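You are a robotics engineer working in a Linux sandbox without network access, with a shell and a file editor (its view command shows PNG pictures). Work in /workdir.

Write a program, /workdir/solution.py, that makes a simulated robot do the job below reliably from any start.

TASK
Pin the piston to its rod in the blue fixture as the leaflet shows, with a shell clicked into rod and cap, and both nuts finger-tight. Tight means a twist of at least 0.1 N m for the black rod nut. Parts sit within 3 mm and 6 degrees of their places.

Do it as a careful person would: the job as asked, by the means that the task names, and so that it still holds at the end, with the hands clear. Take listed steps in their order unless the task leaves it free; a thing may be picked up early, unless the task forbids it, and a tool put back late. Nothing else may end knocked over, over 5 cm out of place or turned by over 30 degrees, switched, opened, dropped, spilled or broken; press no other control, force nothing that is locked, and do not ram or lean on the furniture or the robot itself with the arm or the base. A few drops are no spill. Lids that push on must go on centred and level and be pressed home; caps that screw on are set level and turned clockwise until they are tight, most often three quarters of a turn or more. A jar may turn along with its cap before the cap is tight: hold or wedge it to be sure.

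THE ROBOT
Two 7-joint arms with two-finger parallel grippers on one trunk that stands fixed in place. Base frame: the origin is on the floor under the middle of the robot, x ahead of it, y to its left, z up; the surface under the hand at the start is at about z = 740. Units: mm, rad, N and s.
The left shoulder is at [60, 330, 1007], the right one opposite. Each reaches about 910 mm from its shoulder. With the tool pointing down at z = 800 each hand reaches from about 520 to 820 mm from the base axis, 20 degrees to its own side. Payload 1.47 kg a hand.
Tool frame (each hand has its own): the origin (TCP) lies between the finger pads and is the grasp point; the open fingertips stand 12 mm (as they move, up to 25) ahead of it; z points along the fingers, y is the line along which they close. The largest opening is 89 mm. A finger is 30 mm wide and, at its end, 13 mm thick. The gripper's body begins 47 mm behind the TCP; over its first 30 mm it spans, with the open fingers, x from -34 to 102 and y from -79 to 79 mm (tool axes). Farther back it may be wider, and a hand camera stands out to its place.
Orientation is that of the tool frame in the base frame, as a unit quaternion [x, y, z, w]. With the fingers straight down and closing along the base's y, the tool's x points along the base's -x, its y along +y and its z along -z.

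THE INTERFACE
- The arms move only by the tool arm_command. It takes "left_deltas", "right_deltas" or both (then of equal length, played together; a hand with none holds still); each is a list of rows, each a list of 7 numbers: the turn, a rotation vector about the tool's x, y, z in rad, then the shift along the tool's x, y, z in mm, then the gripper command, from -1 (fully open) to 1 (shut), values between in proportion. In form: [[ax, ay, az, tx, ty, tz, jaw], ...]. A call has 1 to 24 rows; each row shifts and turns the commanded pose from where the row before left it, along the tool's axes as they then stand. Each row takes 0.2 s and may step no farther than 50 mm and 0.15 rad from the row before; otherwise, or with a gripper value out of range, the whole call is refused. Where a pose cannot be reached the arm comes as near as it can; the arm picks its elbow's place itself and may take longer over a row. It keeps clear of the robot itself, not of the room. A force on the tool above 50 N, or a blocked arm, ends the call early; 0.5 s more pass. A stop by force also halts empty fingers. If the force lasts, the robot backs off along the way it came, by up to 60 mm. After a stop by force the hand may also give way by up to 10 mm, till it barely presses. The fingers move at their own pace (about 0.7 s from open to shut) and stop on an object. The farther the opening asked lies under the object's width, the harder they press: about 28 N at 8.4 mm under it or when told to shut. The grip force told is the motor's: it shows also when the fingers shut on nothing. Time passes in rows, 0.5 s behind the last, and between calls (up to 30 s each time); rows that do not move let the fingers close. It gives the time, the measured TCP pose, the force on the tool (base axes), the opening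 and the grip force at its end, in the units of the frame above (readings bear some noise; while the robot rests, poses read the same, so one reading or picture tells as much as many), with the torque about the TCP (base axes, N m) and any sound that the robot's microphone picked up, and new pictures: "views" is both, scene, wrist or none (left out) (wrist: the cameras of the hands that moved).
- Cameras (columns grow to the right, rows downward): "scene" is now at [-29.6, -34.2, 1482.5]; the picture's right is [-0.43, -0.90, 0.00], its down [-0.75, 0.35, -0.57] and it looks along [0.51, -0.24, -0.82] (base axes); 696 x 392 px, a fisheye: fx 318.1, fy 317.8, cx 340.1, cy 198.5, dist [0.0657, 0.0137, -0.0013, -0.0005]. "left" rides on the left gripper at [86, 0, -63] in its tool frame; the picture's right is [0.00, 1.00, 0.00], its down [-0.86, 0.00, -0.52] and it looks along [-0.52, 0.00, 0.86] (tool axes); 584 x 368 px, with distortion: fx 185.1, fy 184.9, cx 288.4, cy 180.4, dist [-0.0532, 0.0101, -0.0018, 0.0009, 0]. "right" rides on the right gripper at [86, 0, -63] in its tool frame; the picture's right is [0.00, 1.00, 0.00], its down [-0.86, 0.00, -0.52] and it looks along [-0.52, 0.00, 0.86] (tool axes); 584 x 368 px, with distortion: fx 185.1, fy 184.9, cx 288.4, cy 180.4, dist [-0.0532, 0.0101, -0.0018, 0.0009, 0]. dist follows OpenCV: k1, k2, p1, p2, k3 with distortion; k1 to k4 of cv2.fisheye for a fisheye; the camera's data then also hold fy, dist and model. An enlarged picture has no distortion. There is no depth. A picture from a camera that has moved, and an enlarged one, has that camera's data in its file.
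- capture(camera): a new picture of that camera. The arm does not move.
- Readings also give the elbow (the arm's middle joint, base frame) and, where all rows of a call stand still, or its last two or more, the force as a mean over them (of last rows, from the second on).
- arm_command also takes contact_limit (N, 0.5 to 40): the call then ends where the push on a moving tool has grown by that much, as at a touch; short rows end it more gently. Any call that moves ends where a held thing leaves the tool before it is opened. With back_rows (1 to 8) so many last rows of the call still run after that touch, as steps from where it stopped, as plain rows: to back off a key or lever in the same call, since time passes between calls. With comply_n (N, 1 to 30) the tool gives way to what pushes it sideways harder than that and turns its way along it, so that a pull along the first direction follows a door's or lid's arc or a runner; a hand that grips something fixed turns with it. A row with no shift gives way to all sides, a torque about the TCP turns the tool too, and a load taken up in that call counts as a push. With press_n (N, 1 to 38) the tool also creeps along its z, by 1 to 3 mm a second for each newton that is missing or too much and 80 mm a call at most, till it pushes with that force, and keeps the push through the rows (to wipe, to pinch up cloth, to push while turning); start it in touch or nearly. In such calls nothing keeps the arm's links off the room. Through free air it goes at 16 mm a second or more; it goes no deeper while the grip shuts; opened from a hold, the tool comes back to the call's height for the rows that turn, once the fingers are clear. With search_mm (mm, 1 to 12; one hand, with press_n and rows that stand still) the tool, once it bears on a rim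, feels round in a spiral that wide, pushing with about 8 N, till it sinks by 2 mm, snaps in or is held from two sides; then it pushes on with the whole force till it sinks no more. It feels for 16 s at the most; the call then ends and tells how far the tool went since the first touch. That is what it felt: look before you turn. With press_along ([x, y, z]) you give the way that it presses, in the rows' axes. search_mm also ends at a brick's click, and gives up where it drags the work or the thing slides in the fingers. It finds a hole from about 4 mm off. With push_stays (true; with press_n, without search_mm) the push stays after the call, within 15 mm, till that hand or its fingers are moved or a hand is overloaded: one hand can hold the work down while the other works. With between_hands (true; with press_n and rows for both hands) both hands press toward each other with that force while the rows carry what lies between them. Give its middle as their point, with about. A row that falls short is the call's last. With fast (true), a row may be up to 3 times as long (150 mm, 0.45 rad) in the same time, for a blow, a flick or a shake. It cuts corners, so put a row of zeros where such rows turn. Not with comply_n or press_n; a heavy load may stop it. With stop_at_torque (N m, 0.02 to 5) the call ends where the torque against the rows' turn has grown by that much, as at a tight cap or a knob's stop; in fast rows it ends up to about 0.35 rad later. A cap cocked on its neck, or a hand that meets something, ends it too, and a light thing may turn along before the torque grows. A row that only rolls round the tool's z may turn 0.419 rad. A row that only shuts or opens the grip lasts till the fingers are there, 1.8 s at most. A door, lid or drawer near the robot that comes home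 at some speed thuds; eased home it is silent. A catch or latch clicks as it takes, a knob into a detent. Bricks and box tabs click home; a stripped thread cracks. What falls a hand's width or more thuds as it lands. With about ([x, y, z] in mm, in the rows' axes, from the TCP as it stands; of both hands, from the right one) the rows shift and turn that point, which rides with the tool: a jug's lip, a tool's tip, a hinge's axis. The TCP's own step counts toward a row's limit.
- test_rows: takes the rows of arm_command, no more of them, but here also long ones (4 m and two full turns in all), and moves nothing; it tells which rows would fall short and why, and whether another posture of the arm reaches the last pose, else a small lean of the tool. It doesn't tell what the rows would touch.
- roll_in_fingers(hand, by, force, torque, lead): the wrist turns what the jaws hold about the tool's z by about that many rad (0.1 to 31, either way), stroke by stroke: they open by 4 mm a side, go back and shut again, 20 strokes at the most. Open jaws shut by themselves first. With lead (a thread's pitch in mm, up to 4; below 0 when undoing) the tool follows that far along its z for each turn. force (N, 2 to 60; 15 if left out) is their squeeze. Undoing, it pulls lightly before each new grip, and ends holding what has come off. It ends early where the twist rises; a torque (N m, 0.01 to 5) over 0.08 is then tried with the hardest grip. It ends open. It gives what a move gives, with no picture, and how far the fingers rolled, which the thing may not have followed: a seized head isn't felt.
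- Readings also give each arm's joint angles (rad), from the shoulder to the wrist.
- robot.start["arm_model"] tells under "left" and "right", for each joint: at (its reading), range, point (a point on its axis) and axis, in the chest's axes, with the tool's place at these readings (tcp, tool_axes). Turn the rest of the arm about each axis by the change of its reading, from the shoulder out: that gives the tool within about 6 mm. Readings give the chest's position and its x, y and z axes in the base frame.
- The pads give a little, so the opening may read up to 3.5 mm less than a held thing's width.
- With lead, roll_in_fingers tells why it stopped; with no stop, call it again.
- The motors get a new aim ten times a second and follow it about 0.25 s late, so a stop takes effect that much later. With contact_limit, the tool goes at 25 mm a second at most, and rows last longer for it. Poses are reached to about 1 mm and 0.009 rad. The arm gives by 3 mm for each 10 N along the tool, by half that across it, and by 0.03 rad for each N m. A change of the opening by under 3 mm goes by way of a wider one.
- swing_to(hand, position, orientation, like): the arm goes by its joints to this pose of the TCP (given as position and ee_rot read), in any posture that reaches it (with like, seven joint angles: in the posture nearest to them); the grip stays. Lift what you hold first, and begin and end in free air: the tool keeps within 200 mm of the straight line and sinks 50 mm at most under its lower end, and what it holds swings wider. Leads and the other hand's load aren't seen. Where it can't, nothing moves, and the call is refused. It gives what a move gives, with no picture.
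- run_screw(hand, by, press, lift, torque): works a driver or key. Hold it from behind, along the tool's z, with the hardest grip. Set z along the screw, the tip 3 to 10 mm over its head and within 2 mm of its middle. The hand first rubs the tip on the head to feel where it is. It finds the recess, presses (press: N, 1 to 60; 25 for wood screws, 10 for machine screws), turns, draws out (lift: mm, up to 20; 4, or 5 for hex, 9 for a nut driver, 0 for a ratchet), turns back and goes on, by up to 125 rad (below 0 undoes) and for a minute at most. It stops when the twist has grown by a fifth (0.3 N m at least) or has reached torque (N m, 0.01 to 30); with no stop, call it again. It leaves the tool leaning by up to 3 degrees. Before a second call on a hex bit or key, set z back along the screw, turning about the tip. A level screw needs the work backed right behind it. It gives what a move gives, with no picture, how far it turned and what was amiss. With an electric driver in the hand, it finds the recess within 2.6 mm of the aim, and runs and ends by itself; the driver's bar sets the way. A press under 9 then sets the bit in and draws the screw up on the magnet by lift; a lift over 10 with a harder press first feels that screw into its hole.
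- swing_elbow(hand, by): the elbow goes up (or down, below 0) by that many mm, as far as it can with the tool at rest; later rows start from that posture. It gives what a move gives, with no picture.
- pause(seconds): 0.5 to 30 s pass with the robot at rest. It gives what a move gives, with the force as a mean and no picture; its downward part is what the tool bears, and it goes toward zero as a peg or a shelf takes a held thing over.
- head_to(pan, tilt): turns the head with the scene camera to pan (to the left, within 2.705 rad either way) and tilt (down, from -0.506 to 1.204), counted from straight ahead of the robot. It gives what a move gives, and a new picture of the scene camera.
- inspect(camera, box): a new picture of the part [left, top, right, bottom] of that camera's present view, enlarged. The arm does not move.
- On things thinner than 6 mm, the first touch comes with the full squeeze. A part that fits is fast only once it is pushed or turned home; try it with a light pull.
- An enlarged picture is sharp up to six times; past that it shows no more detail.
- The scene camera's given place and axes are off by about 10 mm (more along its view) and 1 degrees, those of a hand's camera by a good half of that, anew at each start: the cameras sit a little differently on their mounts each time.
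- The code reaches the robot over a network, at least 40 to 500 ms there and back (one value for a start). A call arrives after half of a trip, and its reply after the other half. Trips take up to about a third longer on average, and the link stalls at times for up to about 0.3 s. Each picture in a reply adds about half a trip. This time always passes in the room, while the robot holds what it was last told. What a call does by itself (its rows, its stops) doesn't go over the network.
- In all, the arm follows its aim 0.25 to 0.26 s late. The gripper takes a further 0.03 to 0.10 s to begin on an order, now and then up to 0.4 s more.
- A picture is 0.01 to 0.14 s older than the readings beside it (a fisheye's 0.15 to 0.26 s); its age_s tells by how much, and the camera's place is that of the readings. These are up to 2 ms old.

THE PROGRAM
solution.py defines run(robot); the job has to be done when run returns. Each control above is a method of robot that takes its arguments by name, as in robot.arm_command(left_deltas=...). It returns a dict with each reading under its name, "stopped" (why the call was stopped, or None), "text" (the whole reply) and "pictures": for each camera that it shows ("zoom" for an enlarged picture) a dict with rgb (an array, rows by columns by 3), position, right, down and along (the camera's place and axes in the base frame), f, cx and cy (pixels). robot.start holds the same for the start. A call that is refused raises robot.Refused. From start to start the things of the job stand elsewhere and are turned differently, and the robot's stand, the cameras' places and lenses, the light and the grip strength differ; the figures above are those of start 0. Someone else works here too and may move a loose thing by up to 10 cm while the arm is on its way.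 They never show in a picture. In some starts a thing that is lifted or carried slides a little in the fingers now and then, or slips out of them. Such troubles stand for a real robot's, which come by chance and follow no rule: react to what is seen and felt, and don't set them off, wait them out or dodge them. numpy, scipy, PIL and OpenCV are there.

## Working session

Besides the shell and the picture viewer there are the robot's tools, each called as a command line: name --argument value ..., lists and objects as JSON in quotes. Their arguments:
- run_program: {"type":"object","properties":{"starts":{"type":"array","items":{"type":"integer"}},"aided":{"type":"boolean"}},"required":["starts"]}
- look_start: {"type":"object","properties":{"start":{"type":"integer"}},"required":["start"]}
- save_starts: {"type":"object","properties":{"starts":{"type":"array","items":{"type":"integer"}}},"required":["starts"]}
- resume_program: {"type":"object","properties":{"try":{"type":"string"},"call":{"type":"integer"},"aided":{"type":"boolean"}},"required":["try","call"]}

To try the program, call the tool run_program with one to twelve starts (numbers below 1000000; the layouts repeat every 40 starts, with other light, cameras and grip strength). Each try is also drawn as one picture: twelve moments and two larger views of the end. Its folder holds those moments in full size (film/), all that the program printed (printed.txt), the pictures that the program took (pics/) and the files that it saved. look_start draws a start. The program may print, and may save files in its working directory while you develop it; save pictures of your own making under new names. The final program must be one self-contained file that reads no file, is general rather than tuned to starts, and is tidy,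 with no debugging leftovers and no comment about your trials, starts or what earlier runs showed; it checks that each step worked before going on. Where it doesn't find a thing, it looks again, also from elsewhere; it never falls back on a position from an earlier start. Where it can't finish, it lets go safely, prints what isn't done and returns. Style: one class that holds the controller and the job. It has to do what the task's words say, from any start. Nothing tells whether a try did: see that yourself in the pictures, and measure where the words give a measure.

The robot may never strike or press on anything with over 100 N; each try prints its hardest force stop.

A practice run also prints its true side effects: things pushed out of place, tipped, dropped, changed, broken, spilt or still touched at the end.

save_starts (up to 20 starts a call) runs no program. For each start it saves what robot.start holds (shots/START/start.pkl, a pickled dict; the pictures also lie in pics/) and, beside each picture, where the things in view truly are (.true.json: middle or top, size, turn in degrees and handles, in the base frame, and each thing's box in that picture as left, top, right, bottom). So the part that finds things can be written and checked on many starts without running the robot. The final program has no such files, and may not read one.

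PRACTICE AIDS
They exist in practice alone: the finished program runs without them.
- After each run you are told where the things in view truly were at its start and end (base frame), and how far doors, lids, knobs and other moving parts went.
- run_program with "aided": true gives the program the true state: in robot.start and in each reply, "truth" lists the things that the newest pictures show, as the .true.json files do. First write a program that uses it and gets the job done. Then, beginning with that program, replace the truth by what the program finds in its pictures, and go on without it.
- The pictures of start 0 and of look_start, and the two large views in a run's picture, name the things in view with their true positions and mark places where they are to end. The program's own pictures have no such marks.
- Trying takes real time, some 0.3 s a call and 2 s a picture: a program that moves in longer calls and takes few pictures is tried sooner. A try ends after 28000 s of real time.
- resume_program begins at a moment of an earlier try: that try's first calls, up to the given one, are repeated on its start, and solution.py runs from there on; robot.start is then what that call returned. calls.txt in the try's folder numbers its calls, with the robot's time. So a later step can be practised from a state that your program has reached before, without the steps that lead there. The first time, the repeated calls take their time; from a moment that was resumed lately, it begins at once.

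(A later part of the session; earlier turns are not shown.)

run_program --starts '[144,145,146,147,148,149,150,151,152,153,154,155]' --aided false

```text
start 144: the program ran to its end; ended at 1687 s after 861 calls; force stops 0; side effects: none; picture: runs/042_start144/film.png
truly, at the start (base frame, mm): piston middle [325.0, -389.0, 765.0], turned 175.0 degrees; connecting rod middle [496.0, -76.0, 750.0], turned -94.0 degrees; piston pin middle [410.0, -371.0, 767.0], turned -90.0 degrees; rod cap middle [370.0, -201.0, 754.0], turned -125.0 degrees; bearing shell middle [317.0, -51.0, 750.0], turned -106.0 degrees; bearing shell middle [422.0, -319.0, 750.0], turned -61.0 degrees; black rod nut middle [451.0, -212.0, 745.0], turned -110.0 degrees; black rod nut middle [625.0, -136.0, 745.0], turned -72.0 degrees; air line plug middle [460.0, 28.0, 746.0], turned 90.0 degrees; air line plug middle [420.0, 28.0, 746.0], turned 90.0 degrees; air line plug middle [380.0, 28.0, 746.0], turned 90.0 degrees; air line plug middle [340.0, 28.0, 746.0], turned 90.0 degrees; air line plug middle [300.0, 28.0, 746.0], turned 90.0 degrees; piston and rod leaflet middle [775.0, -246.0, 953.0], turned -88.0 degrees; air line chart middle [777.0, 197.0, 953.0], turned -90.0 degrees
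truly, at the end (base frame, mm): piston middle [550.0, -272.0, 769.0], turned -90.0 degrees; connecting rod middle [550.0, -273.0, 847.0], turned -91.0 degrees; piston pin middle [551.0, -272.0, 772.0], turned -90.0 degrees; rod cap middle [550.0, -273.0, 908.0], turned -91.0 degrees; bearing shell middle [550.0, -273.0, 904.0], turned -91.0 degrees; bearing shell middle [550.0, -273.0, 883.0], turned -91.0 degrees; black rod nut middle [551.0, -241.0, 926.0], turned -171.0 degrees; black rod nut middle [550.0, -305.0, 926.0], turned 70.0 degrees; valve bridge middle [415.0, 530.0, 748.0], turned -86.0 degrees; piston and rod leaflet middle [775.0, -246.0, 953.0], turned -88.0 degrees; valve bridge middle [415.0, 580.0, 748.0], turned -94.0 degrees; rocker shaft middle [565.0, 510.0, 753.0], turned -90.0 degrees; air line plug middle [420.0, 28.0, 746.0], turned 90.0 degrees; air line plug middle [380.0, 28.0, 746.0], turned 90.0 degrees; air line plug middle [460.0, 28.0, 746.0], turned 90.0 degrees; black valve spring middle [385.0, 662.0, 761.0], turned 60.0 degrees
Trouble: the pin lies badly in the hand.
Trouble: the arm would come too close to something.
Trouble: the arm would come too close to something.
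Trouble: the arm would come too close to something.
Trouble: the arm would come too close to something.
The job is done.

start 145: the program ran to its end; ended at 1455 s after 708 calls; force stops 0; side effects: none; picture: runs/042_start145/film.png
truly, at the start (base frame, mm): piston middle [468.0, -294.0, 765.0], turned -51.0 degrees; connecting rod middle [629.0, -169.0, 750.0], turned -92.0 degrees; piston pin middle [510.0, -371.0, 767.0], turned -90.0 degrees; rod cap middle [643.0, -18.0, 754.0], turned 148.0 degrees; bearing shell middle [478.0, -108.0, 750.0], turned -63.0 degrees; bearing shell middle [418.0, -91.0, 750.0], turned -83.0 degrees; black rod nut middle [473.0, -165.0, 745.0], turned -64.0 degrees; black rod nut middle [634.0, -403.0, 745.0], turned -15.0 degrees; air line plug middle [400.0, 28.0, 746.0], turned 90.0 degrees; air line plug middle [440.0, 28.0, 746.0], turned 90.0 degrees; air line plug middle [480.0, 28.0, 746.0], turned 90.0 degrees; air line plug middle [520.0, 28.0, 746.0], turned 90.0 degrees; air line plug middle [560.0, 28.0, 746.0], turned 90.0 degrees
truly, at the end (base frame, mm): piston middle [650.0, -272.0, 769.0], turned 90.0 degrees; connecting rod middle [650.0, -271.0, 847.0], turned -91.0 degrees; piston pin middle [651.0, -271.0, 772.0], turned 90.0 degrees; rod cap middle [650.0, -271.0, 908.0], turned 89.0 degrees; bearing shell middle [650.0, -271.0, 904.0], turned 89.0 degrees; bearing shell middle [650.0, -271.0, 883.0], turned -92.0 degrees; black rod nut middle [651.0, -239.0, 926.0], turned -112.0 degrees; black rod nut middle [650.0, -303.0, 926.0], turned -52.0 degrees; piston and rod leaflet middle [878.0, -270.0, 953.0], turned -89.0 degrees; valve bridge middle [515.0, 530.0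, 748.0], turned -86.0 degrees; valve bridge middle [515.0, 580.0, 748.0], turned -94.0 degrees; air line plug middle [520.0, 28.0, 746.0], turned 90.0 degrees; air line plug middle [480.0, 28.0, 746.0], turned 90.0 degrees; air line plug middle [560.0, 28.0, 746.0], turned 90.0 degrees; air line plug middle [440.0, 28.0, 746.0], turned 90.0 degrees
Trouble: something lies where the cap was to be laid.
Trouble: the shell is not where it should be.
The job is done.

start 146: the program ran to its end; ended at 1236 s after 623 calls; force stops 0; side effects: none; picture: runs/042_start146/film.png
truly, at the start (base frame, mm): piston middle [487.0, -266.0, 765.0], turned 160.0 degrees; connecting rod middle [652.0, -72.0, 750.0], turned -76.0 degrees; piston pin middle [510.0, -372.0, 767.0], turned -90.0 degrees; rod cap middle [450.0, -52.0, 754.0], turned -84.0 degrees; bearing shell middle [492.0, -62.0, 750.0], turned -90.0 degrees; bearing shell middle [435.0, -163.0, 750.0], turned -120.0 degrees; black rod nut middle [521.0, -111.0, 745.0], turned 46.0 degrees; black rod nut middle [564.0, -401.0, 745.0], turned -115.0 degrees; air line plug middle [480.0, 28.0, 746.0], turned 90.0 degrees; air line plug middle [440.0, 28.0, 746.0], turned 90.0 degrees; air line plug middle [520.0, 28.0, 746.0], turned 90.0 degrees; air line plug middle [400.0, 28.0, 746.0], turned 90.0 degrees; air line plug middle [560.0, 28.0, 746.0], turned 90.0 degrees
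truly, at the end (base frame, mm): piston middle [650.0, -271.0, 769.0], turned -90.0 degrees; connecting rod middle [650.0, -271.0, 847.0], turned -91.0 degrees; piston pin middle [651.0, -271.0, 771.0], turned 90.0 degrees; rod cap middle [650.0, -270.0, 908.0], turned 89.0 degrees; bearing shell middle [650.0, -271.0, 883.0], turned -91.0 degrees; bearing shell middle [650.0, -270.0, 904.0], turned 89.0 degrees; black rod nut middle [651.0, -239.0, 926.0], turned 10.0 degrees; black rod nut middle [650.0, -303.0, 926.0], turned -110.0 degrees; piston and rod leaflet middle [877.0, -256.0, 953.0], turned -90.0 degrees; valve bridge middle [515.0, 530.0, 748.0], turned -86.0 degrees; valve bridge middle [515.0, 580.0, 748.0], turned -94.0 degrees; air line plug middle [520.0, 28.0, 746.0], turned 90.0 degrees; air line plug middle [480.0, 28.0, 746.0], turned 90.0 degrees; air line plug middle [560.0, 28.0, 746.0], turned 90.0 degrees; air line plug middle [440.0, 28.0, 746.0], turned 90.0 degrees
Trouble: the fingers missed the shell.
The job is done.

start 147: the program ran to its end; ended at 1215 s after 709 calls; force stops 0; side effects: none; picture: runs/042_start147/film.png
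truly, at the start (base frame, mm): piston middle [521.0, -247.0, 765.0], turned -96.0 degrees; connecting rod middle [581.0, -80.0, 750.0], turned -109.0 degrees; piston pin middle [510.0, -372.0, 767.0], turned -90.0 degrees; rod cap middle [715.0, -414.0, 754.0], turned -24.0 degrees; bearing shell middle [421.0, -65.0, 750.0], turned -95.0 degrees; bearing shell middle [381.0, -135.0, 750.0], turned -101.0 degrees; black rod nut middle [441.0, -381.0, 745.0], turned -74.0 degrees; black rod nut middle [543.0, -448.0, 745.0], turned 17.0 degrees; air line plug middle [400.0, 28.0, 746.0], turned 90.0 degrees; air line plug middle [440.0, 28.0, 746.0], turned 90.0 degrees; air line plug middle [480.0, 28.0, 746.0], turned 90.0 degrees; air line plug middle [520.0, 28.0, 746.0], turned 90.0 degrees; air line plug middle [560.0, 28.0, 746.0], turned 90.0 degrees
truly, at the end (base frame, mm): piston middle [650.0, -271.0, 769.0], turned -91.0 degrees; connecting rod middle [650.0, -271.0, 847.0], turned -91.0 degrees; piston pin middle [651.0, -271.0, 772.0], turned 89.0 degrees; rod cap middle [650.0, -270.0, 908.0], turned 89.0 degrees; bearing shell middle [650.0, -270.0, 904.0], turned 89.0 degrees; bearing shell middle [650.0, -271.0, 883.0], turned -91.0 degrees; black rod nut middle [650.0, -303.0, 926.0], turned -110.0 degrees; black rod nut middle [651.0, -239.0, 926.0], turned -52.0 degrees; valve bridge middle [515.0, 530.0, 748.0], turned -86.0 degrees; piston and rod leaflet middle [887.0, -248.0, 953.0], turned -90.0 degrees; valve bridge middle [515.0, 580.0, 748.0], turned -94.0 degrees; air line plug middle [520.0, 28.0, 746.0], turned 90.0 degrees; air line plug middle [480.0, 28.0, 746.0], turned 90.0 degrees; air line plug middle [560.0, 28.0,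 746.0], turned 90.0 degrees; air line plug middle [440.0, 28.0, 746.0], turned 90.0 degrees
Trouble: the piston is not where it should be.
The job is done.

start 148: the program ran to its end; ended at 1170 s after 694 calls; force stops 0; side effects: none; picture: runs/042_start148/film.png
truly, at the start (base frame, mm): piston middle [539.0, -215.0, 765.0], turned 146.0 degrees; connecting rod middle [671.0, -83.0, 750.0], turned -107.0 degrees; piston pin middle [510.0, -371.0, 767.0], turned -90.0 degrees; rod cap middle [417.0, -333.0, 754.0], turned -16.0 degrees; bearing shell middle [538.0, -42.0, 750.0], turned -94.0 degrees; bearing shell middle [410.0, -153.0, 750.0], turned -115.0 degrees; black rod nut middle [539.0, -93.0, 745.0], turned 59.0 degrees; black rod nut middle [584.0, -438.0, 745.0], turned 100.0 degrees; air line plug middle [400.0, 28.0, 746.0], turned 90.0 degrees; air line plug middle [440.0, 28.0, 746.0], turned 90.0 degrees; air line plug middle [480.0, 28.0, 746.0], turned 90.0 degrees; air line plug middle [520.0, 28.0, 746.0], turned 90.0 degrees; air line plug middle [560.0, 28.0, 746.0], turned 90.0 degrees
truly, at the end (base frame, mm): piston middle [650.0, -272.0, 769.0], turned -90.0 degrees; connecting rod middle [650.0, -273.0, 847.0], turned -91.0 degrees; piston pin middle [650.0, -272.0, 772.0], turned 90.0 degrees; rod cap middle [650.0, -273.0, 908.0], turned -91.0 degrees; bearing shell middle [650.0, -273.0, 904.0], turned 90.0 degrees; bearing shell middle [650.0, -273.0, 883.0], turned -90.0 degrees; black rod nut middle [651.0, -241.0, 926.0], turned 10.0 degrees; black rod nut middle [650.0, -305.0, 926.0], turned 10.0 degrees; piston and rod leaflet middle [875.0, -258.0, 953.0], turned -90.0 degrees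; valve bridge middle [515.0, 530.0, 748.0], turned -86.0 degrees; valve bridge middle [515.0, 580.0, 748.0], turned -94.0 degrees; air line plug middle [520.0, 28.0, 746.0], turned 90.0 degrees; air line plug middle [480.0, 28.0, 746.0], turned 90.0 degrees; air line plug middle [560.0, 28.0, 746.0], turned 90.0 degrees; air line plug middle [440.0, 28.0, 746.0], turned 90.0 degrees
Trouble: the piston has slipped.
Trouble: the piston is not where it should be.
Trouble: the cap has slipped.
The job is done.

start 149: the program ran to its end; ended at 1244 s after 662 calls; force stops 0; side effects: none; picture: runs/042_start149/film.png
truly, at the start (base frame, mm): piston middle [521.0, -329.0, 765.0], turned -174.0 degrees; connecting rod middle [663.0, -202.0, 750.0], turned -110.0 degrees; piston pin middle [510.0, -422.0, 767.0], turned -90.0 degrees; rod cap middle [492.0, -144.0, 754.0], turned 30.0 degrees; bearing shell middle [412.0, -114.0, 750.0], turned -83.0 degrees; bearing shell middle [403.0, -199.0, 750.0], turned -77.0 degrees; black rod nut middle [466.0, -215.0, 745.0], turned -59.0 degrees; black rod nut middle [626.0, -462.0, 745.0], turned -65.0 degrees; air line plug middle [400.0, -22.0, 746.0], turned 90.0 degrees; air line plug middle [440.0, -22.0, 746.0], turned 90.0 degrees; air line plug middle [480.0, -22.0, 746.0], turned 90.0 degrees; air line plug middle [520.0, -22.0, 746.0], turned 90.0 degrees; air line plug middle [560.0, -22.0, 746.0], turned 90.0 degrees
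truly, at the end (base frame, mm): piston middle [650.0, -322.0, 769.0], turned -91.0 degrees; connecting rod middle [650.0, -323.0, 847.0], turned -91.0 degrees; piston pin middle [651.0, -323.0, 772.0], turned 89.0 degrees; rod cap middle [650.0, -323.0, 908.0], turned -91.0 degrees; bearing shell middle [650.0, -323.0, 904.0], turned 89.0 degrees; bearing shell middle [650.0, -323.0, 883.0], turned -91.0 degrees; black rod nut middle [650.0, -291.0, 926.0], turned -111.0 degrees; black rod nut middle [649.0, -355.0, 926.0], turned -110.0 degrees; valve bridge middle [515.0, 480.0, 748.0], turned -86.0 degrees; piston and rod leaflet middle [875.0, -309.0, 953.0], turned -91.0 degrees; valve bridge middle [515.0, 530.0, 748.0], turned -94.0 degrees; black valve spring middle [485.0, 612.0, 761.0], turned 60.0 degrees; air line plug middle [520.0, -22.0, 746.0], turned 90.0 degrees; air line plug middle [560.0, -22.0, 746.0], turned 90.0 degrees; air line plug middle [480.0, -22.0, 746.0], turned 90.0 degrees; air line plug middle [440.0, -22.0, 746.0], turned 90.0 degrees
Trouble: the rod lies badly in the hand.
Trouble: the fingers missed the shell.
The job is done.

start 150: the program ran to its end; ended at 1097 s after 587 calls; force stops 0; side effects: none; picture: runs/042_start150/film.png
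truly, at the start (base frame, mm): piston middle [368.0, -567.0, 765.0], turned -17.0 degrees; connecting rod middle [488.0, -251.0, 750.0], turned -63.0 degrees; piston pin middle [460.0, -522.0, 767.0], turned -90.0 degrees; rod cap middle [419.0, -408.0, 754.0], turned 64.0 degrees; bearing shell middle [330.0, -256.0, 750.0], turned -98.0 degrees; bearing shell middle [360.0, -439.0, 750.0], turned -120.0 degrees; black rod nut middle [349.0, -181.0, 745.0], turned 65.0 degrees; black rod nut middle [685.0, -338.0, 745.0], turned 77.0 degrees; air line plug middle [390.0, -122.0, 746.0], turned 90.0 degrees; air line plug middle [350.0, -122.0, 746.0], turned 90.0 degrees; air line plug middle [430.0, -122.0, 746.0], turned 90.0 degrees; air line plug middle [470.0, -122.0, 746.0], turned 90.0 degrees; air line plug middle [510.0, -122.0, 746.0], turned 90.0 degrees
truly, at the end (base frame, mm): piston middle [600.0, -422.0, 769.0], turned 91.0 degrees; connecting rod middle [600.0, -422.0, 847.0], turned -91.0 degrees; piston pin middle [601.0, -422.0, 771.0], turned -90.0 degrees; rod cap middle [600.0, -421.0, 908.0], turned -91.0 degrees; bearing shell middle [600.0, -422.0, 883.0], turned -91.0 degrees; bearing shell middle [600.0, -421.0, 904.0], turned 89.0 degrees; black rod nut middle [601.0, -390.0, 926.0], turned 7.0 degrees; black rod nut middle [599.0, -454.0, 926.0], turned 9.0 degrees; valve bridge middle [465.0, 380.0, 748.0], turned -86.0 degrees; valve bridge middle [465.0, 430.0, 748.0], turned -94.0 degrees; black valve spring middle [435.0, 512.0, 761.0], turned 60.0 degrees; black valve spring middle [435.0, 569.0, 761.0], turned 10.0 degrees; piston and rod leaflet middle [825.0, -402.0, 953.0], turned -90.0 degrees; black valve spring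 middle [435.0, 626.0, 761.0], turned -40.0 degrees; rocker shaft middle [615.0, 360.0, 753.0], turned -90.0 degrees; air line plug middle [470.0, -122.0, 746.0], turned 90.0 degrees
Trouble: the cap has slipped.
Trouble: the cap has slipped.
The job is done.

start 151: the program ran to its end; ended at 1022 s after 556 calls; force stops 0; side effects: none; picture: runs/042_start151/film.png
truly, at the start (base frame, mm): piston middle [483.0, -195.0, 765.0], turned -176.0 degrees; connecting rod middle [657.0, -209.0, 750.0], turned -91.0 degrees; piston pin middle [510.0, -421.0, 767.0], turned -90.0 degrees; rod cap middle [667.0, -108.0, 754.0], turned 156.0 degrees; bearing shell middle [524.0, -272.0, 750.0], turned -65.0 degrees; bearing shell middle [428.0, -119.0, 750.0], turned -120.0 degrees; black rod nut middle [567.0, -458.0, 745.0], turned -87.0 degrees; black rod nut middle [377.0, -129.0, 745.0], turned -65.0 degrees; air line plug middle [400.0, -22.0, 746.0], turned 90.0 degrees; air line plug middle [440.0, -22.0, 746.0], turned 90.0 degrees; air line plug middle [480.0, -22.0, 746.0], turned 90.0 degrees; air line plug middle [520.0, -22.0, 746.0], turned 90.0 degrees; air line plug middle [560.0, -22.0, 746.0], turned 90.0 degrees
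truly, at the end (base frame, mm): piston middle [650.0, -321.0, 769.0], turned -90.0 degrees; connecting rod middle [650.0, -322.0, 847.0], turned -91.0 degrees; piston pin middle [651.0, -322.0, 772.0], turned 90.0 degrees; rod cap middle [650.0, -323.0, 908.0], turned 89.0 degrees; bearing shell middle [650.0, -322.0, 883.0], turned -91.0 degrees; bearing shell middle [650.0, -323.0, 904.0], turned 88.0 degrees; black rod nut middle [650.0, -354.0, 926.0], turned -110.0 degrees; black rod nut middle [651.0, -290.0, 926.0], turned -111.0 degrees; valve bridge middle [515.0, 480.0, 748.0], turned -86.0 degrees; piston and rod leaflet middle [876.0, -291.0, 953.0], turned -89.0 degrees; valve bridge middle [515.0, 530.0, 748.0], turned -94.0 degrees; black valve spring middle [485.0, 612.0, 761.0], turned 60.0 degrees; air line plug middle [520.0, -22.0, 746.0], turned 90.0 degrees; air line plug middle [480.0, -22.0, 746.0], turned 90.0 degrees; air line plug middle [560.0, -22.0, 746.0], turned 90.0 degrees; air line plug middle [440.0, -22.0, 746.0], turned 90.0 degrees
Trouble: the cap has slipped.
The job is done.

start 152: the program ran to its end; ended at 1100 s after 630 calls; force stops 0; side effects: none; picture: runs/042_start152/film.png
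truly, at the start (base frame, mm): piston middle [400.0, -367.0, 765.0], turned -125.0 degrees; connecting rod middle [532.0, -188.0, 750.0], turned -73.0 degrees; piston pin middle [410.0, -472.0, 767.0], turned -90.0 degrees; rod cap middle [418.0, -539.0, 754.0], turned -7.0 degrees; bearing shell middle [348.0, -188.0, 750.0], turned -76.0 degrees; bearing shell middle [294.0, -205.0, 750.0], turned -109.0 degrees; black rod nut middle [321.0, -529.0, 745.0], turned -142.0 degrees; black rod nut middle [381.0, -247.0, 745.0], turned -114.0 degrees; air line plug middle [380.0, -72.0, 746.0], turned 90.0 degrees; air line plug middle [420.0, -72.0, 746.0], turned 90.0 degrees; air line plug middle [340.0, -72.0, 746.0], turned 90.0 degrees; air line plug middle [460.0, -72.0, 746.0], turned 90.0 degrees; air line plug middle [300.0, -72.0, 746.0], turned 90.0 degrees
truly, at the end (base frame, mm): piston middle [550.0, -371.0, 769.0], turned 90.0 degrees; connecting rod middle [550.0, -370.0, 847.0], turned -91.0 degrees; piston pin middle [551.0, -370.0, 772.0], turned 90.0 degrees; rod cap middle [550.0, -370.0, 908.0], turned -91.0 degrees; bearing shell middle [550.0, -370.0, 904.0], turned 90.0 degrees; bearing shell middle [550.0, -370.0, 883.0], turned -90.0 degrees; black rod nut middle [550.0, -402.0, 926.0], turned 127.0 degrees; black rod nut middle [551.0, -338.0, 926.0], turned -171.0 degrees; valve bridge middle [415.0, 430.0, 748.0], turned -86.0 degrees; valve bridge middle [415.0, 480.0, 748.0], turned -94.0 degrees; black valve spring middle [385.0, 562.0, 761.0], turned 60.0 degrees; piston and rod leaflet middle [780.0, -368.0, 953.0], turned -90.0 degrees; rocker shaft middle [565.0, 410.0, 753.0], turned -90.0 degrees; black valve spring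 middle [385.0, 619.0, 761.0], turned 10.0 degrees; air line plug middle [420.0, -72.0, 746.0], turned 90.0 degrees; air line plug middle [380.0, -72.0, 746.0], turned 90.0 degrees
The job is done.

start 153: the program ran to its end; ended at 1113 s after 557 calls; force stops 0; side effects: none; picture: runs/042_start153/film.png
truly, at the start (base frame, mm): piston middle [445.0, -322.0, 765.0], turned -98.0 degrees; connecting rod middle [492.0, -163.0, 750.0], turned -86.0 degrees; piston pin middle [460.0, -421.0, 767.0], turned -90.0 degrees; rod cap middle [373.0, -449.0, 754.0], turned -113.0 degrees; bearing shell middle [468.0, -79.0, 750.0], turned -62.0 degrees; bearing shell middle [345.0, -206.0, 750.0], turned -104.0 degrees; black rod nut middle [364.0, -265.0, 745.0], turned 139.0 degrees; black rod nut middle [516.0, -449.0, 745.0], turned -8.0 degrees; air line plug middle [390.0, -22.0, 746.0], turned 90.0 degrees; air line plug middle [350.0, -22.0, 746.0], turned 90.0 degrees; air line plug middle [430.0, -22.0, 746.0], turned 90.0 degrees; air line plug middle [470.0, -22.0, 746.0], turned 90.0 degrees; air line plug middle [510.0, -22.0, 746.0], turned 90.0 degrees
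truly, at the end (base frame, mm): piston middle [600.0, -322.0, 769.0], turned 90.0 degrees; connecting rod middle [600.0, -323.0, 847.0], turned -91.0 degrees; piston pin middle [600.0, -322.0, 772.0], turned 90.0 degrees; rod cap middle [601.0, -323.0, 908.0], turned 89.0 degrees; bearing shell middle [600.0, -323.0, 883.0], turned -91.0 degrees; bearing shell middle [601.0, -323.0, 904.0], turned 89.0 degrees; black rod nut middle [601.0, -291.0, 926.0], turned 129.0 degrees; black rod nut middle [600.0, -355.0, 926.0], turned 9.0 degrees; valve bridge middle [465.0, 480.0, 748.0], turned -86.0 degrees; valve bridge middle [465.0, 530.0, 748.0], turned -94.0 degrees; piston and rod leaflet middle [827.0, -306.0, 953.0], turned -90.0 degrees; black valve spring middle [435.0, 612.0, 761.0], turned 60.0 degrees; rocker shaft middle [615.0, 460.0, 753.0], turned -90.0 degrees; air line plug middle [470.0, -22.0, 746.0], turned 90.0 degrees; air line plug middle [430.0, -22.0, 746.0], turned 90.0 degrees; air line plug middle [510.0, -22.0, 746.0], turned 90.0 degrees
Trouble: the piston is not where it should be.
The job is done.

start 154: the program ran to its end; ended at 1404 s after 557 calls; force stops 0; side effects: none; picture: runs/042_start154/film.png
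truly, at the start (base frame, mm): piston middle [414.0, -393.0, 765.0], turned 46.0 degrees; connecting rod middle [661.0, -244.0, 750.0], turned -72.0 degrees; piston pin middle [510.0, -472.0, 767.0], turned -90.0 degrees; rod cap middle [650.0, -145.0, 754.0], turned -11.0 degrees; bearing shell middle [417.0, -200.0, 750.0], turned -98.0 degrees; bearing shell middle [470.0, -227.0, 750.0], turned -81.0 degrees; black rod nut middle [507.0, -177.0, 745.0], turned 45.0 degrees; black rod nut middle [405.0, -296.0, 745.0], turned -73.0 degrees; air line plug middle [400.0, -72.0, 746.0], turned 90.0 degrees; air line plug middle [440.0, -72.0, 746.0], turned 90.0 degrees; air line plug middle [480.0, -72.0, 746.0], turned 90.0 degrees
truly, at the end (base frame, mm): piston middle [650.0, -372.0, 769.0], turned 89.0 degrees; connecting rod middle [650.0, -372.0, 847.0], turned -91.0 degrees; piston pin middle [651.0, -372.0, 771.0], turned -91.0 degrees; rod cap middle [650.0, -373.0, 908.0], turned -91.0 degrees; bearing shell middle [650.0, -373.0, 904.0], turned -91.0 degrees; bearing shell middle [650.0, -372.0, 883.0], turned -91.0 degrees; black rod nut middle [650.0, -340.0, 926.0], turned 6.0 degrees; black rod nut middle [649.0, -404.0, 926.0], turned -109.0 degrees; valve bridge middle [515.0, 430.0, 748.0], turned -86.0 degrees; valve bridge middle [515.0, 480.0, 748.0], turned -94.0 degrees; black valve spring middle [485.0, 562.0, 761.0], turned 60.0 degrees; piston and rod leaflet middle [882.0, -346.0, 953.0], turned -90.0 degrees; black valve spring middle [485.0, 619.0, 761.0], turned 10.0 degrees; air line plug middle [520.0, -72.0, 746.0], turned 90.0 degrees; air line plug middle [480.0, -72.0, 746.0], turned 90.0 degrees; air line plug middle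 [560.0, -72.0, 746.0], turned 90.0 degrees
The job is done.

start 155: the program ran to its end; ended at 1270 s after 813 calls; force stops 0; side effects: none; picture: runs/042_start155/film.png
truly, at the start (base frame, mm): piston middle [564.0, -214.0, 766.0], turned -111.0 degrees; connecting rod middle [635.0, -107.0, 750.0], turned -91.0 degrees; piston pin middle [510.0, -371.0, 767.0], turned -90.0 degrees; rod cap middle [587.0, -31.0, 754.0], turned -1.0 degrees; bearing shell middle [498.0, -93.0, 750.0], turned -113.0 degrees; bearing shell middle [488.0, -300.0, 750.0], turned -116.0 degrees; black rod nut middle [584.0, -383.0, 745.0], turned -86.0 degrees; black rod nut middle [427.0, -196.0, 745.0], turned -72.0 degrees; air line plug middle [480.0, 28.0, 746.0], turned 90.0 degrees; air line plug middle [440.0, 28.0, 746.0], turned 90.0 degrees; air line plug middle [520.0, 28.0, 746.0], turned 90.0 degrees; air line plug middle [400.0, 28.0, 746.0], turned 90.0 degrees; air line plug middle [560.0, 28.0, 746.0], turned 90.0 degrees
truly, at the end (base frame, mm): piston middle [650.0, -272.0, 769.0], turned -90.0 degrees; connecting rod middle [650.0, -272.0, 847.0], turned -91.0 degrees; piston pin middle [651.0, -272.0, 772.0], turned 90.0 degrees; rod cap middle [650.0, -272.0, 908.0], turned -91.0 degrees; bearing shell middle [650.0, -272.0, 904.0], turned 89.0 degrees; bearing shell middle [650.0, -272.0, 883.0], turned -91.0 degrees; black rod nut middle [650.0, -304.0, 926.0], turned -111.0 degrees; black rod nut middle [651.0, -240.0, 926.0], turned -111.0 degrees; piston and rod leaflet middle [884.0, -256.0, 953.0], turned -89.0 degrees; valve bridge middle [515.0, 530.0, 748.0], turned -86.0 degrees; valve bridge middle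 [515.0, 580.0, 748.0], turned -94.0 degrees; air line plug middle [520.0, 28.0, 746.0], turned 90.0 degrees; air line plug middle [480.0, 28.0, 746.0], turned 90.0 degrees; air line plug middle [560.0, 28.0, 746.0], turned 90.0 degrees; air line plug middle [440.0, 28.0, 746.0], turned 90.0 degrees
Trouble: the pin has slipped.
Trouble: the pin is not where it was set.
Trouble: the pin lies badly in the hand.
Trouble: the pin has slipped.
Trouble: the pin is not where it was set.
The job is done.
```

View /workdir/runs/042_start155/film.png

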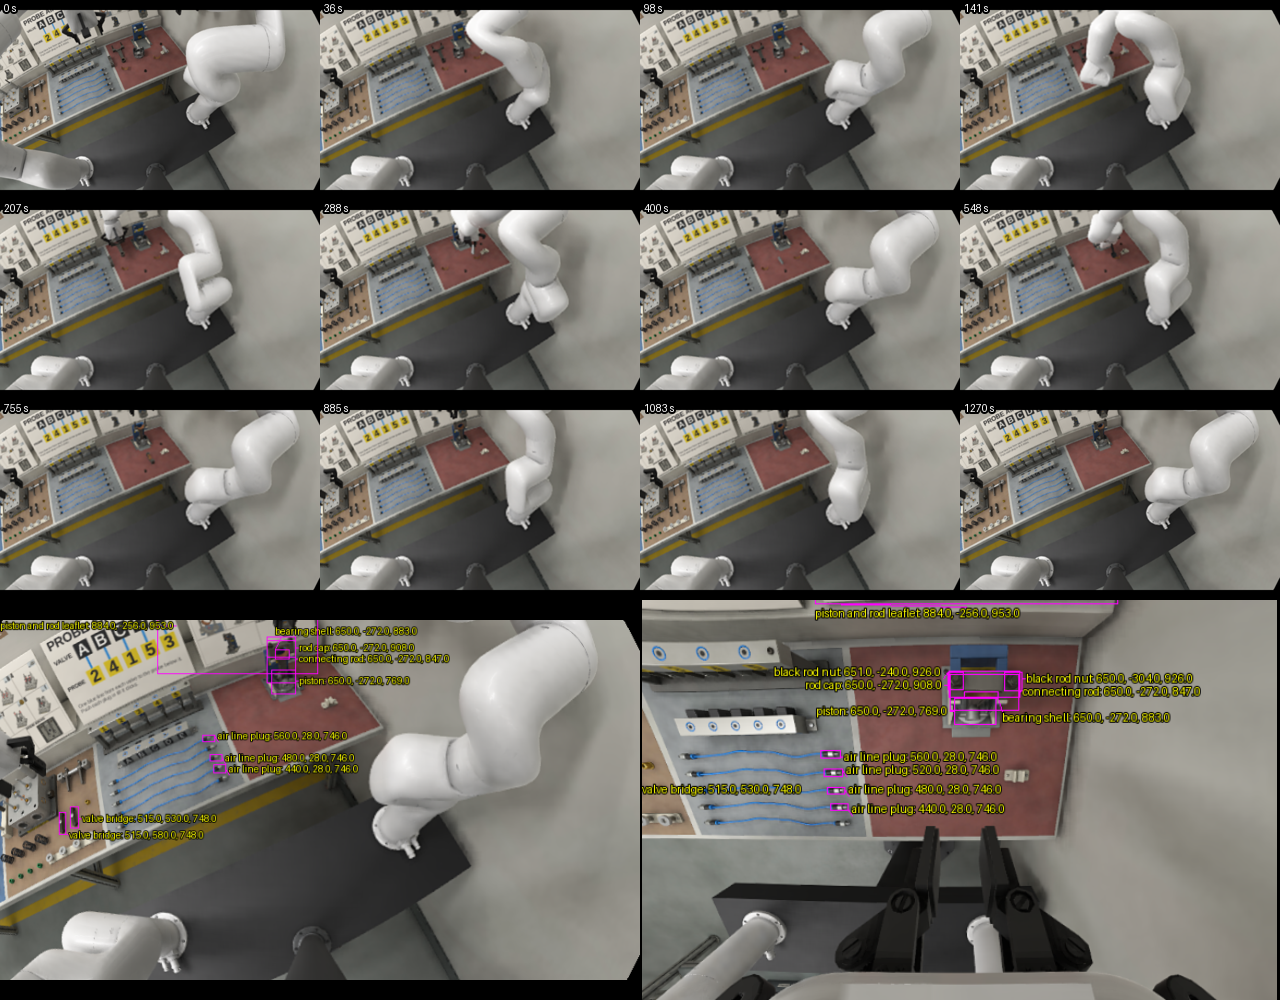

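```bash
cd /workdir && for d in runs/042_start*; do echo "== $d: $(cat $d/printed.txt | tr '\n' ' ' | cut -c1-400)"; done; ls runs/042_start155 runs/042_start155/film; ls *.png dev/*.png notes* 2>/dev/null | head -40; grep -n -i "leaflet" src/*.py
```

```text
== runs/042_start144: Trouble: the pin lies badly in the hand. Trouble: the arm would come too close to something. Trouble: the arm would come too close to something. Trouble: the arm would come too close to something. Trouble: the arm would come too close to something. The job is done. 
== runs/042_start145: Trouble: something lies where the cap was to be laid. Trouble: the shell is not where it should be. The job is done. 
== runs/042_start146: Trouble: the fingers missed the shell. The job is done. 
== runs/042_start147: Trouble: the piston is not where it should be. The job is done. 
== runs/042_start148: Trouble: the piston has slipped. Trouble: the piston is not where it should be. Trouble: the cap has slipped. The job is done. 
== runs/042_start149: Trouble: the rod lies badly in the hand. Trouble: the fingers missed the shell. The job is done. 
== runs/042_start150: Trouble: the cap has slipped. Trouble: the cap has slipped. The job is done. 
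== runs/042_start151: Trouble: the cap has slipped. The job is done. 
== runs/042_start152: The job is done. 
== runs/042_start153: Trouble: the piston is not where it should be. The job is done. 
== runs/042_start154: The job is done. 
== runs/042_start155: Trouble: the pin has slipped. Trouble: the pin is not where it was set. Trouble: the pin lies badly in the hand. Trouble: the pin has slipped. Trouble: the pin is not where it was set. The job is done. 
runs/042_start155:
calls.txt
film
film.png
pics
printed.txt
solution.py

runs/042_start155/film:
00_0s.png
01_36s.png
02_98s.png
03_141s.png
04_207s.png
05_288s.png
06_400s.png
07_548s.png
08_755s.png
09_885s.png
10_1083s.png
11_1270s.png
src/b_models.py:81:    block(0, 100, -400, 900, -20, 500, shift(128, 0, 85) @ turn(Y, 35)),   # leaflets
src/e_job.py:40:    """Drives the right arm through the leaflet's steps. Whatever goes wrong in a step raises RuntimeError."""
src/g_steps.py:82:    # ------------------------------------------------------------ the leaflet's steps
```

```bash
cd /workdir && ls . dev | head -150; ls runs | head -20; ls runs/001_start*/pics | head -40
```

```text
.:
__pycache__
dev
lay.py
pics
runs
shots
solution.py
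src
start0

dev:
armview.py
b1.py
b2.py
b3.py
base.py
build.py
bundle.py
c1.py
c2.py
c3.py
c4.py
c5.py
cal
cases.py
dimfit.py
drops.sh
e1.py
e2.py
e3.py
e4.py
ed.py
f1.py
f2.py
f3.py
f4.py
f5.py
f6.py
f7.py
fake.py
final_a.py
final_b.py
fix.pkl
fix2.pkl
geo.py
h1.py
h2.py
h3.py
h4.py
harness.py
hc
hc_make.py
hc_run.py
hc_show.py
he17.pkl
inhand.py
k1.py
k2.py
kin.py
lib.py
models.py
mont.py
nogrip.py
o_14.py
o_30.py
o_37.py
o_all.py
o_cem.py
o_find.py
o_nogrip.py
o_risk.py
o_room.py
o_shove.py
o_tap.py
off.py
p_all.py
parts.pkl
plib.py
refusals.pkl
risk.sh
room.txt
seg.sh
sheet.py
src_before_mount
state.py
sum.sh
t_all.py
t_collect.py
t_creep.py
t_drag.py
t_drop.py
t_fold.py
t_leaf.py
t_nut.py
t_pocket.py
t_prec.py
t_ref.py
t_swing.py
tr.sh
tri.py
v4.py
v_1.py
v_2.py
v_3.py
v_4.py
v_5.py
why.py
x1.py
003_start1
004_start0
005_start0
006_start0
007_start17
008_start0
008_start11
008_start20
008_start30
009_start10
009_start12
009_start14
009_start18
009_start22
009_start25
009_start32
009_start35
009_start37
009_start38
010_start17ls: cannot access 'runs/001_start*/pics': No such file or directory
```

```bash
cd /workdir && cat src/g_steps.py
```

```text
    # ------------------------------------------------------------ fitting parts

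    def placed(self, place):
        """The part that has been brought to a place, if any."""
        return next((part for part in self.parts if part.place == place), None)

    def spare(self, name):
        """A loose part of that name, if possible one that is in sight."""
        return min((part for part in self.loose(seen=False) if part.name == name), key=lambda part: part.pose is None)

    def fetch(self, part, place, path, grips=None, host=None):
        """Clears a path of loose things and brings the part to its start."""
        paths = np.array([path])
        swept = densify(paths, 15)
        for other in [other for other in self.loose() if other not in (part, host) and
                      clearance(swept, part.kind.boxes, gather([(other.kind.boxes, other.pose)])).min() < 8]:
            self.clear_away(other)
        if part.place:
            self.take_back(part, path, grips)
        elif not self.bring(part, paths, grips):
            raise RuntimeError(f'the {part.name} cannot be gripped as it must be')
        self.check_grip()
        try:
            self.carry(paths)
        finally:
            if norm((self.load() - path[0])[:2, 3]) < 20:   # should it slip here, it may fall into its place
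                part.place, part.pose = place, path[-1]
        self.check_grip()

    def insert(self, pose, along, mouth, enough):
        """Slides the held part along a direction to within enough of a pose.

        Where it meets the rim at the mouth, so far before that pose, it is tried again a little aside.
        """
        def left():
            return (pose - self.load())[:3, 3] @ along

        for up, aside in 1.4 * np.array([(0, 0), (1, 0), (-1, 0), (0, 1), (0, -1), (1, 1), (1, -1), (-1, 1), (-1, -1)]):
            target = frame(up * np.cross(along, pose[:3, Y]) + aside * pose[:3, Y]) @ pose
            self.glide(self.aim(frame(-(mouth + 4) * along) @ target))
            if self.feel(self.aim(target), 5) and enough < left() < mouth - 4:
                self.feel(self.aim(target), 12)
            if left() < enough:
                return
            self.move(frame((left() - mouth - 4) * along) @ self.aimed, step=5)
            self.check_load()
            self.check_grip()
        raise RuntimeError(f'the {self.held.name} does not go in')

    def confirm(self, part, spread, moves):
        """Gives the pose of a part that was brought to its place; if it is not there, it counts as loose again."""
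        seen = self.measure(part, spread, moves)
        if seen.share < 0.65:
            part.pose, part.place, self.surveyed = None, None, False
            raise RuntimeError(f'the {part.name} is not where it was set')
        return seen.pose

    def sits(self, part, seat):
        """Whether a look shows the part on its seat; it is sought all along its way in."""
        if not part.place:
            return False
        way_in, spread, limits = SEATS[part.name]
        stances = [(azimuth, tilt, distance) for distance in (210, 260) for tilt in (45, 30) for azimuth in (0, -25)]
        self.face(apply(seat, part.kind.middle), stances)
        part.pose = seat
        part.pose = self.confirm(part, spread, densify(np.array([[np.eye(4), shift(*way_in)]]), 7)[0])
        error = abs(untwist(inv(seat) @ part.pose))
        return (np.r_[error[:3], np.degrees(error[3:])] < limits).all()

    def leave(self, part, seat):
        """Lets go of the part and makes sure that it sits."""
        self.release()
        self.back_off()
        if not self.sits(part, seat):
            raise RuntimeError(f'the {part.name} does not sit right')

    def join(self, host, part, pose):
        host.kind = joined(host.kind, part.kind, pose)
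        self.parts.remove(part)

    # ------------------------------------------------------------ the leaflet's steps

    def make_room(self):
        """Moves aside the parts that could hardly be got at once the rod stands in the fixture."""
        loose = self.loose()
        self.parts += [Record(kind=part.kind, pose=self.bench @ seat) for part, seat in
                       ((self.piston, PISTON_SEAT), (self.rod, ROD_SEAT))]
        costs = [self.picks(part, loose).cost for part in loose]
        del self.parts[-2:]
        for part, cost in zip(loose, costs):
            if part.name in ('cap', 'shell', 'nut') and (cost < 11).sum() < 3:
                self.clear_away(part)
                self.survey()

    def seat_piston(self):
        piston, seat = self.piston, self.bench @ PISTON_SEAT
        if self.sits(piston, seat):
            return
        self.fetch(piston, 'at the stop', [seat @ shift(-75, 0, 42), seat @ shift(-62, 0, 2), seat @ shift(-1, 0, 1.5)])
        self.move(self.aim(seat @ shift(-62, 0, 2)), step=15)
        self.glide(self.aim(seat @ shift(-35, 0, 1.8)))
        self.feel(self.aim(seat @ shift(-5, 0, 1.8)), 12, step=4)
        self.feel(shift(z=-5) @ self.aimed, 3, step=1)
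        self.feel(shift(x=12) @ self.aimed, 8, step=1)
        if offset(self.load(), seat)[0] > 6:
            raise RuntimeError('the piston does not come to its stop')
        self.leave(piston, seat)

    def seat_rod(self):
        rod, seat = self.rod, self.bench @ ROD_SEAT
        if self.sits(rod, seat):
            return
        if self.mishaps and not rod.place:
            self.seat_piston()
        self.fetch(rod, 'on the arms', [seat @ shift(-50, 0, 52), seat @ shift(0, 0, 45), seat])
        self.move(self.aim(seat @ shift(0, 0, 45)), step=15)
        x, y, _ = apply(inv(seat), self.piston.pose[:3, 3])
        for aside in (0, 1.3, -1.3, 2.6, -2.6):
            lean = turn(Y, -np.degrees((x + aside) / ROD_LENGTH))
            self.glide(self.aim(seat @ shift(0, y / 2, 32) @ lean))
            if not self.feel(self.aim(seat @ shift(0, y / 2, 14) @ lean), 4):
                break
        self.feel(self.aim(seat @ shift(0, y / 2, -4) @ lean), 6)
        if offset(self.load(), seat)[0] > 3:
            self.check_load()
        if offset(self.load(), seat)[0] > 5:
            raise RuntimeError('the rod does not go down between the bosses')
        self.leave(rod, seat)

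    def pin_seat(self):
        return frame(apply(self.piston.pose @ inv(PISTON_SEAT), PIN_SEAT[:3, 3]), self.bench[:3, :3])

    def seat_pin(self):
        pin, seat = self.pin, self.pin_seat() @ shift(-24)
        if self.sits(pin, seat):
            return
        self.fetch(pin, 'in the bore', [seat @ shift(-63, 0, 20), seat @ shift(-48), seat @ shift(-1)], 'end')
        self.move(self.aim(seat @ shift(-48)), step=15)
        self.insert(seat, seat[:3, X], mouth=34, enough=5)
        self.leave(pin, seat)

    def push_pin(self):
        pin, seat = self.pin, self.pin_seat()
        push = self.approach(pin, [pin.pose @ shift(-12), seat @ shift(-6.5)], pin_pushes())
        self.glide(self.way_out[0])
        self.way_out.append(self.way_out[0] @ shift(z=-STANDOFF))
        self.feel(seat @ shift(6.5) @ push, 15)
        pushed = self.tool() @ inv(push)
        self.back_off()
        if apply(inv(seat), pushed[:3, 3])[X] < -4.5:
            raise RuntimeError('the pin does not go home')
        pin.pose = seat

    def set_shell(self, host, spread):
        shell, below = self.spare('shell'), host.pose
        self.fetch(shell, host.name, [below @ shift(z=70), below @ shift(z=6.5)], 'edges', host)
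        host.pose = below
        self.locate(host, spread)
        self.glide(self.aim(host.pose @ shift(z=15)))
        self.snapped = False
        self.feel(self.aim(host.pose), 3, step=1)
        if offset(self.load(), host.pose)[0] > 12:
            raise RuntimeError(f'the shell does not go into the {host.name}')
        self.release()
        self.back_off()

    def click_shell(self, host, spread):
        """Sets a shell into the hollow of the rod or the cap and presses it home with the shut fingertips."""
        if not self.placed(host.name):
            self.set_shell(host, spread)
        shell = self.placed(host.name)
        shell.pose = host.pose @ shift(z=1)
        press = self.approach(shell, lowering(host.pose[None])[0], presses(SHELL_DEPTH))
        self.locate(host, spread)
        shell.pose = host.pose @ shift(z=1)
        self.confirm(shell, (1, 1, 1, 5, 1, 1), [np.eye(4)])
        for force in (5, 8, 14, 20, 8, 30):
            self.glide(host.pose @ shift(z=8) @ press)
            self.feel(host.pose @ shift(z=-5 - force / 3) @ press, force)
            self.move(*self.way_out, step=15)
            self.locate(host, spread)
            if self.snapped:
                self.join(host, shell, np.eye(4))
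                return
        raise RuntimeError(f'the shell has not clicked into the {host.name}')

    def line_rod(self):
        self.click_shell(self.rod, HUNG)

    def line_cap(self):
        cap = self.cap
        if cap.pose is None:
            raise RuntimeError('the cap is not to be seen')
        if not self.placed(cap.name):
            shell = self.spare('shell')
            edges = [grip for grip in shell.kind.grips if grip.name == 'edges']
            costs = [self.options(shell, lowering(shift(z=height) @ cap.pose[None]), grips).cost.min()
                     for height, grips in ((6.5, edges), (0, presses(SHELL_DEPTH)))]
            if cap.pose[Z, Z] < 0.9 or max(costs) > 12:
                self.clear_away(cap)
                self.survey()
        self.click_shell(cap, ON_TABLE)

    def seat_cap(self):
        cap, rod = self.cap, self.rod
        if not self.sits(cap, rod.pose @ OVERTURNED):
            self.fetch(cap, 'on the studs', [shift(z=60) @ rod.pose @ OVERTURNED, rod.pose @ OVERTURNED])
            self.locate(rod, HUNG)
            self.insert(shift(z=-4) @ rod.pose @ OVERTURNED, -rod.pose[:3, Z], mouth=STUD_LENGTH + 4, enough=6.5)
            self.leave(cap, rod.pose @ OVERTURNED)
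        self.join(rod, cap, OVERTURNED)

    def nut_seat(self, stud):
        return self.rod.pose @ shift(0, STUD_SPREAD if stud == 'left' else -STUD_SPREAD, CAP_HEIGHT)

    def set_nut(self, stud):
        """Slips a nut over the stud's tip, down to where the thread begins."""
        nut = self.spare('nut')
        self.fetch(nut, stud, [self.nut_seat(stud) @ shift(z=height) for height in (LIFT, THREAD)], 'flats')
        self.locate(self.rod, HUNG)
        start = self.nut_seat(stud) @ shift(z=THREAD)
        self.glide(self.aim(start @ shift(z=10)))
        self.feel(self.aim(start @ shift(z=-4)), 2, step=1)
        if (self.load() - start)[Z, 3] > 2:
            self.press((0, 0, -1), 4, 0.6, search_mm=4)
            if (self.load() - start)[Z, 3] > 2.5:
                raise RuntimeError(f'the nut does not go onto the {stud} stud')
        self.release()
        self.back_off()
        nut.pose = start

    def settle_nut(self, stud):
        """Taps a nut that may have come to lie askew on the stud's tip, so that it slides down to the thread."""
        top = self.nut_seat(stud) @ shift(z=THREAD + NUT_HEIGHT)
        press = self.approach(self.placed(stud), lowering(top[None])[0], presses(0))
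        self.feel(top @ shift(z=-2) @ press, 3)
        self.back_off()

    def nut_height(self, stud):
        """How high the nut on this stud is seen above the cap."""
        moves = [shift(z=height) @ turn(Z, angle) for height in (0, -4, 4) for angle in (0, 20, 40)]
        return (self.confirm(self.placed(stud), (0.7, 0.7, 2, 0.3, 0.3, 20), moves) - self.nut_seat(stud))[Z, 3]

    def screw_nut(self, stud):
        """Runs a nut down its stud until the twist at the wrist shows that it is tight."""
        if not self.placed(stud):
            self.set_nut(stud)
        elif self.mishaps:
            self.settle_nut(stud)
        nut, seat = self.placed(stud), self.nut_seat(stud)
        flats = [grip for grip in nut.kind.grips if grip.name == 'flats']
        grip = self.approach(nut, lowering(nut.pose[None])[0], flats)
        height = self.nut_height(stud)
        if abs(height - (nut.pose - seat)[Z, 3]) < 2.5:
            height = (nut.pose - seat)[Z, 3]
        self.glide(seat @ shift(z=height + 12) @ grip)
        for _ in range(6):
            if self.feel(seat @ shift(z=height) @ grip, 5):
                raise RuntimeError(f'the fingers met something on their way to the {stud} nut')
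            self.act('roll_in_fingers', hand='right', by=min(18, (height + 1) * 2 * np.pi / PITCH), lead=PITCH,
                     torque=TIGHT)
            height = max(0.0, height - self.reply['fingers rolled'] * PITCH / (2 * np.pi))
            nut.pose, report = seat @ shift(z=height), self.reply['text']
            if 'stopped' in report:
                break
        self.set_gap(24)
        self.back_off()
        if self.nut_height(stud) > 2.5 or 'rose to the torque' not in report:
            raise RuntimeError(f'the {stud} nut is not tight')
        nut.pose = seat
```

```bash
cd /workdir; cat dev/t_leaf.py; ls pics | head -30; grep -l -i "leaf" runs/*/solution.py | head -3; ls runs/003_start1/pics | head -30
```

```text
def run(robot):
    j = Dev(robot); j.get_ready()
    c = apply(j.bench, (215, 15, 200))
    print(j.face(c, [(0, t, d) for d in (300, 340, 380) for t in (70, 60, 80, 50)]))
    j.call('capture', camera='right')
    for y0, y1 in ((-160, 0), (-60, 100), (20, 180)):
        for (x0, z0), (x1, z1) in (((135, 85), (230, 215)), ((220, 200), (320, 345))):
            j.look(apply(j.bench, [(x0, y0, z0), (x1, y1, z1), (x0, y1, z0), (x1, y0, z1)]), margin=5)
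m1.png
runs/004_start0/solution.py
runs/005_start0/solution.py
runs/008_start0/solution.py
000_left.png
000_scene.png
```

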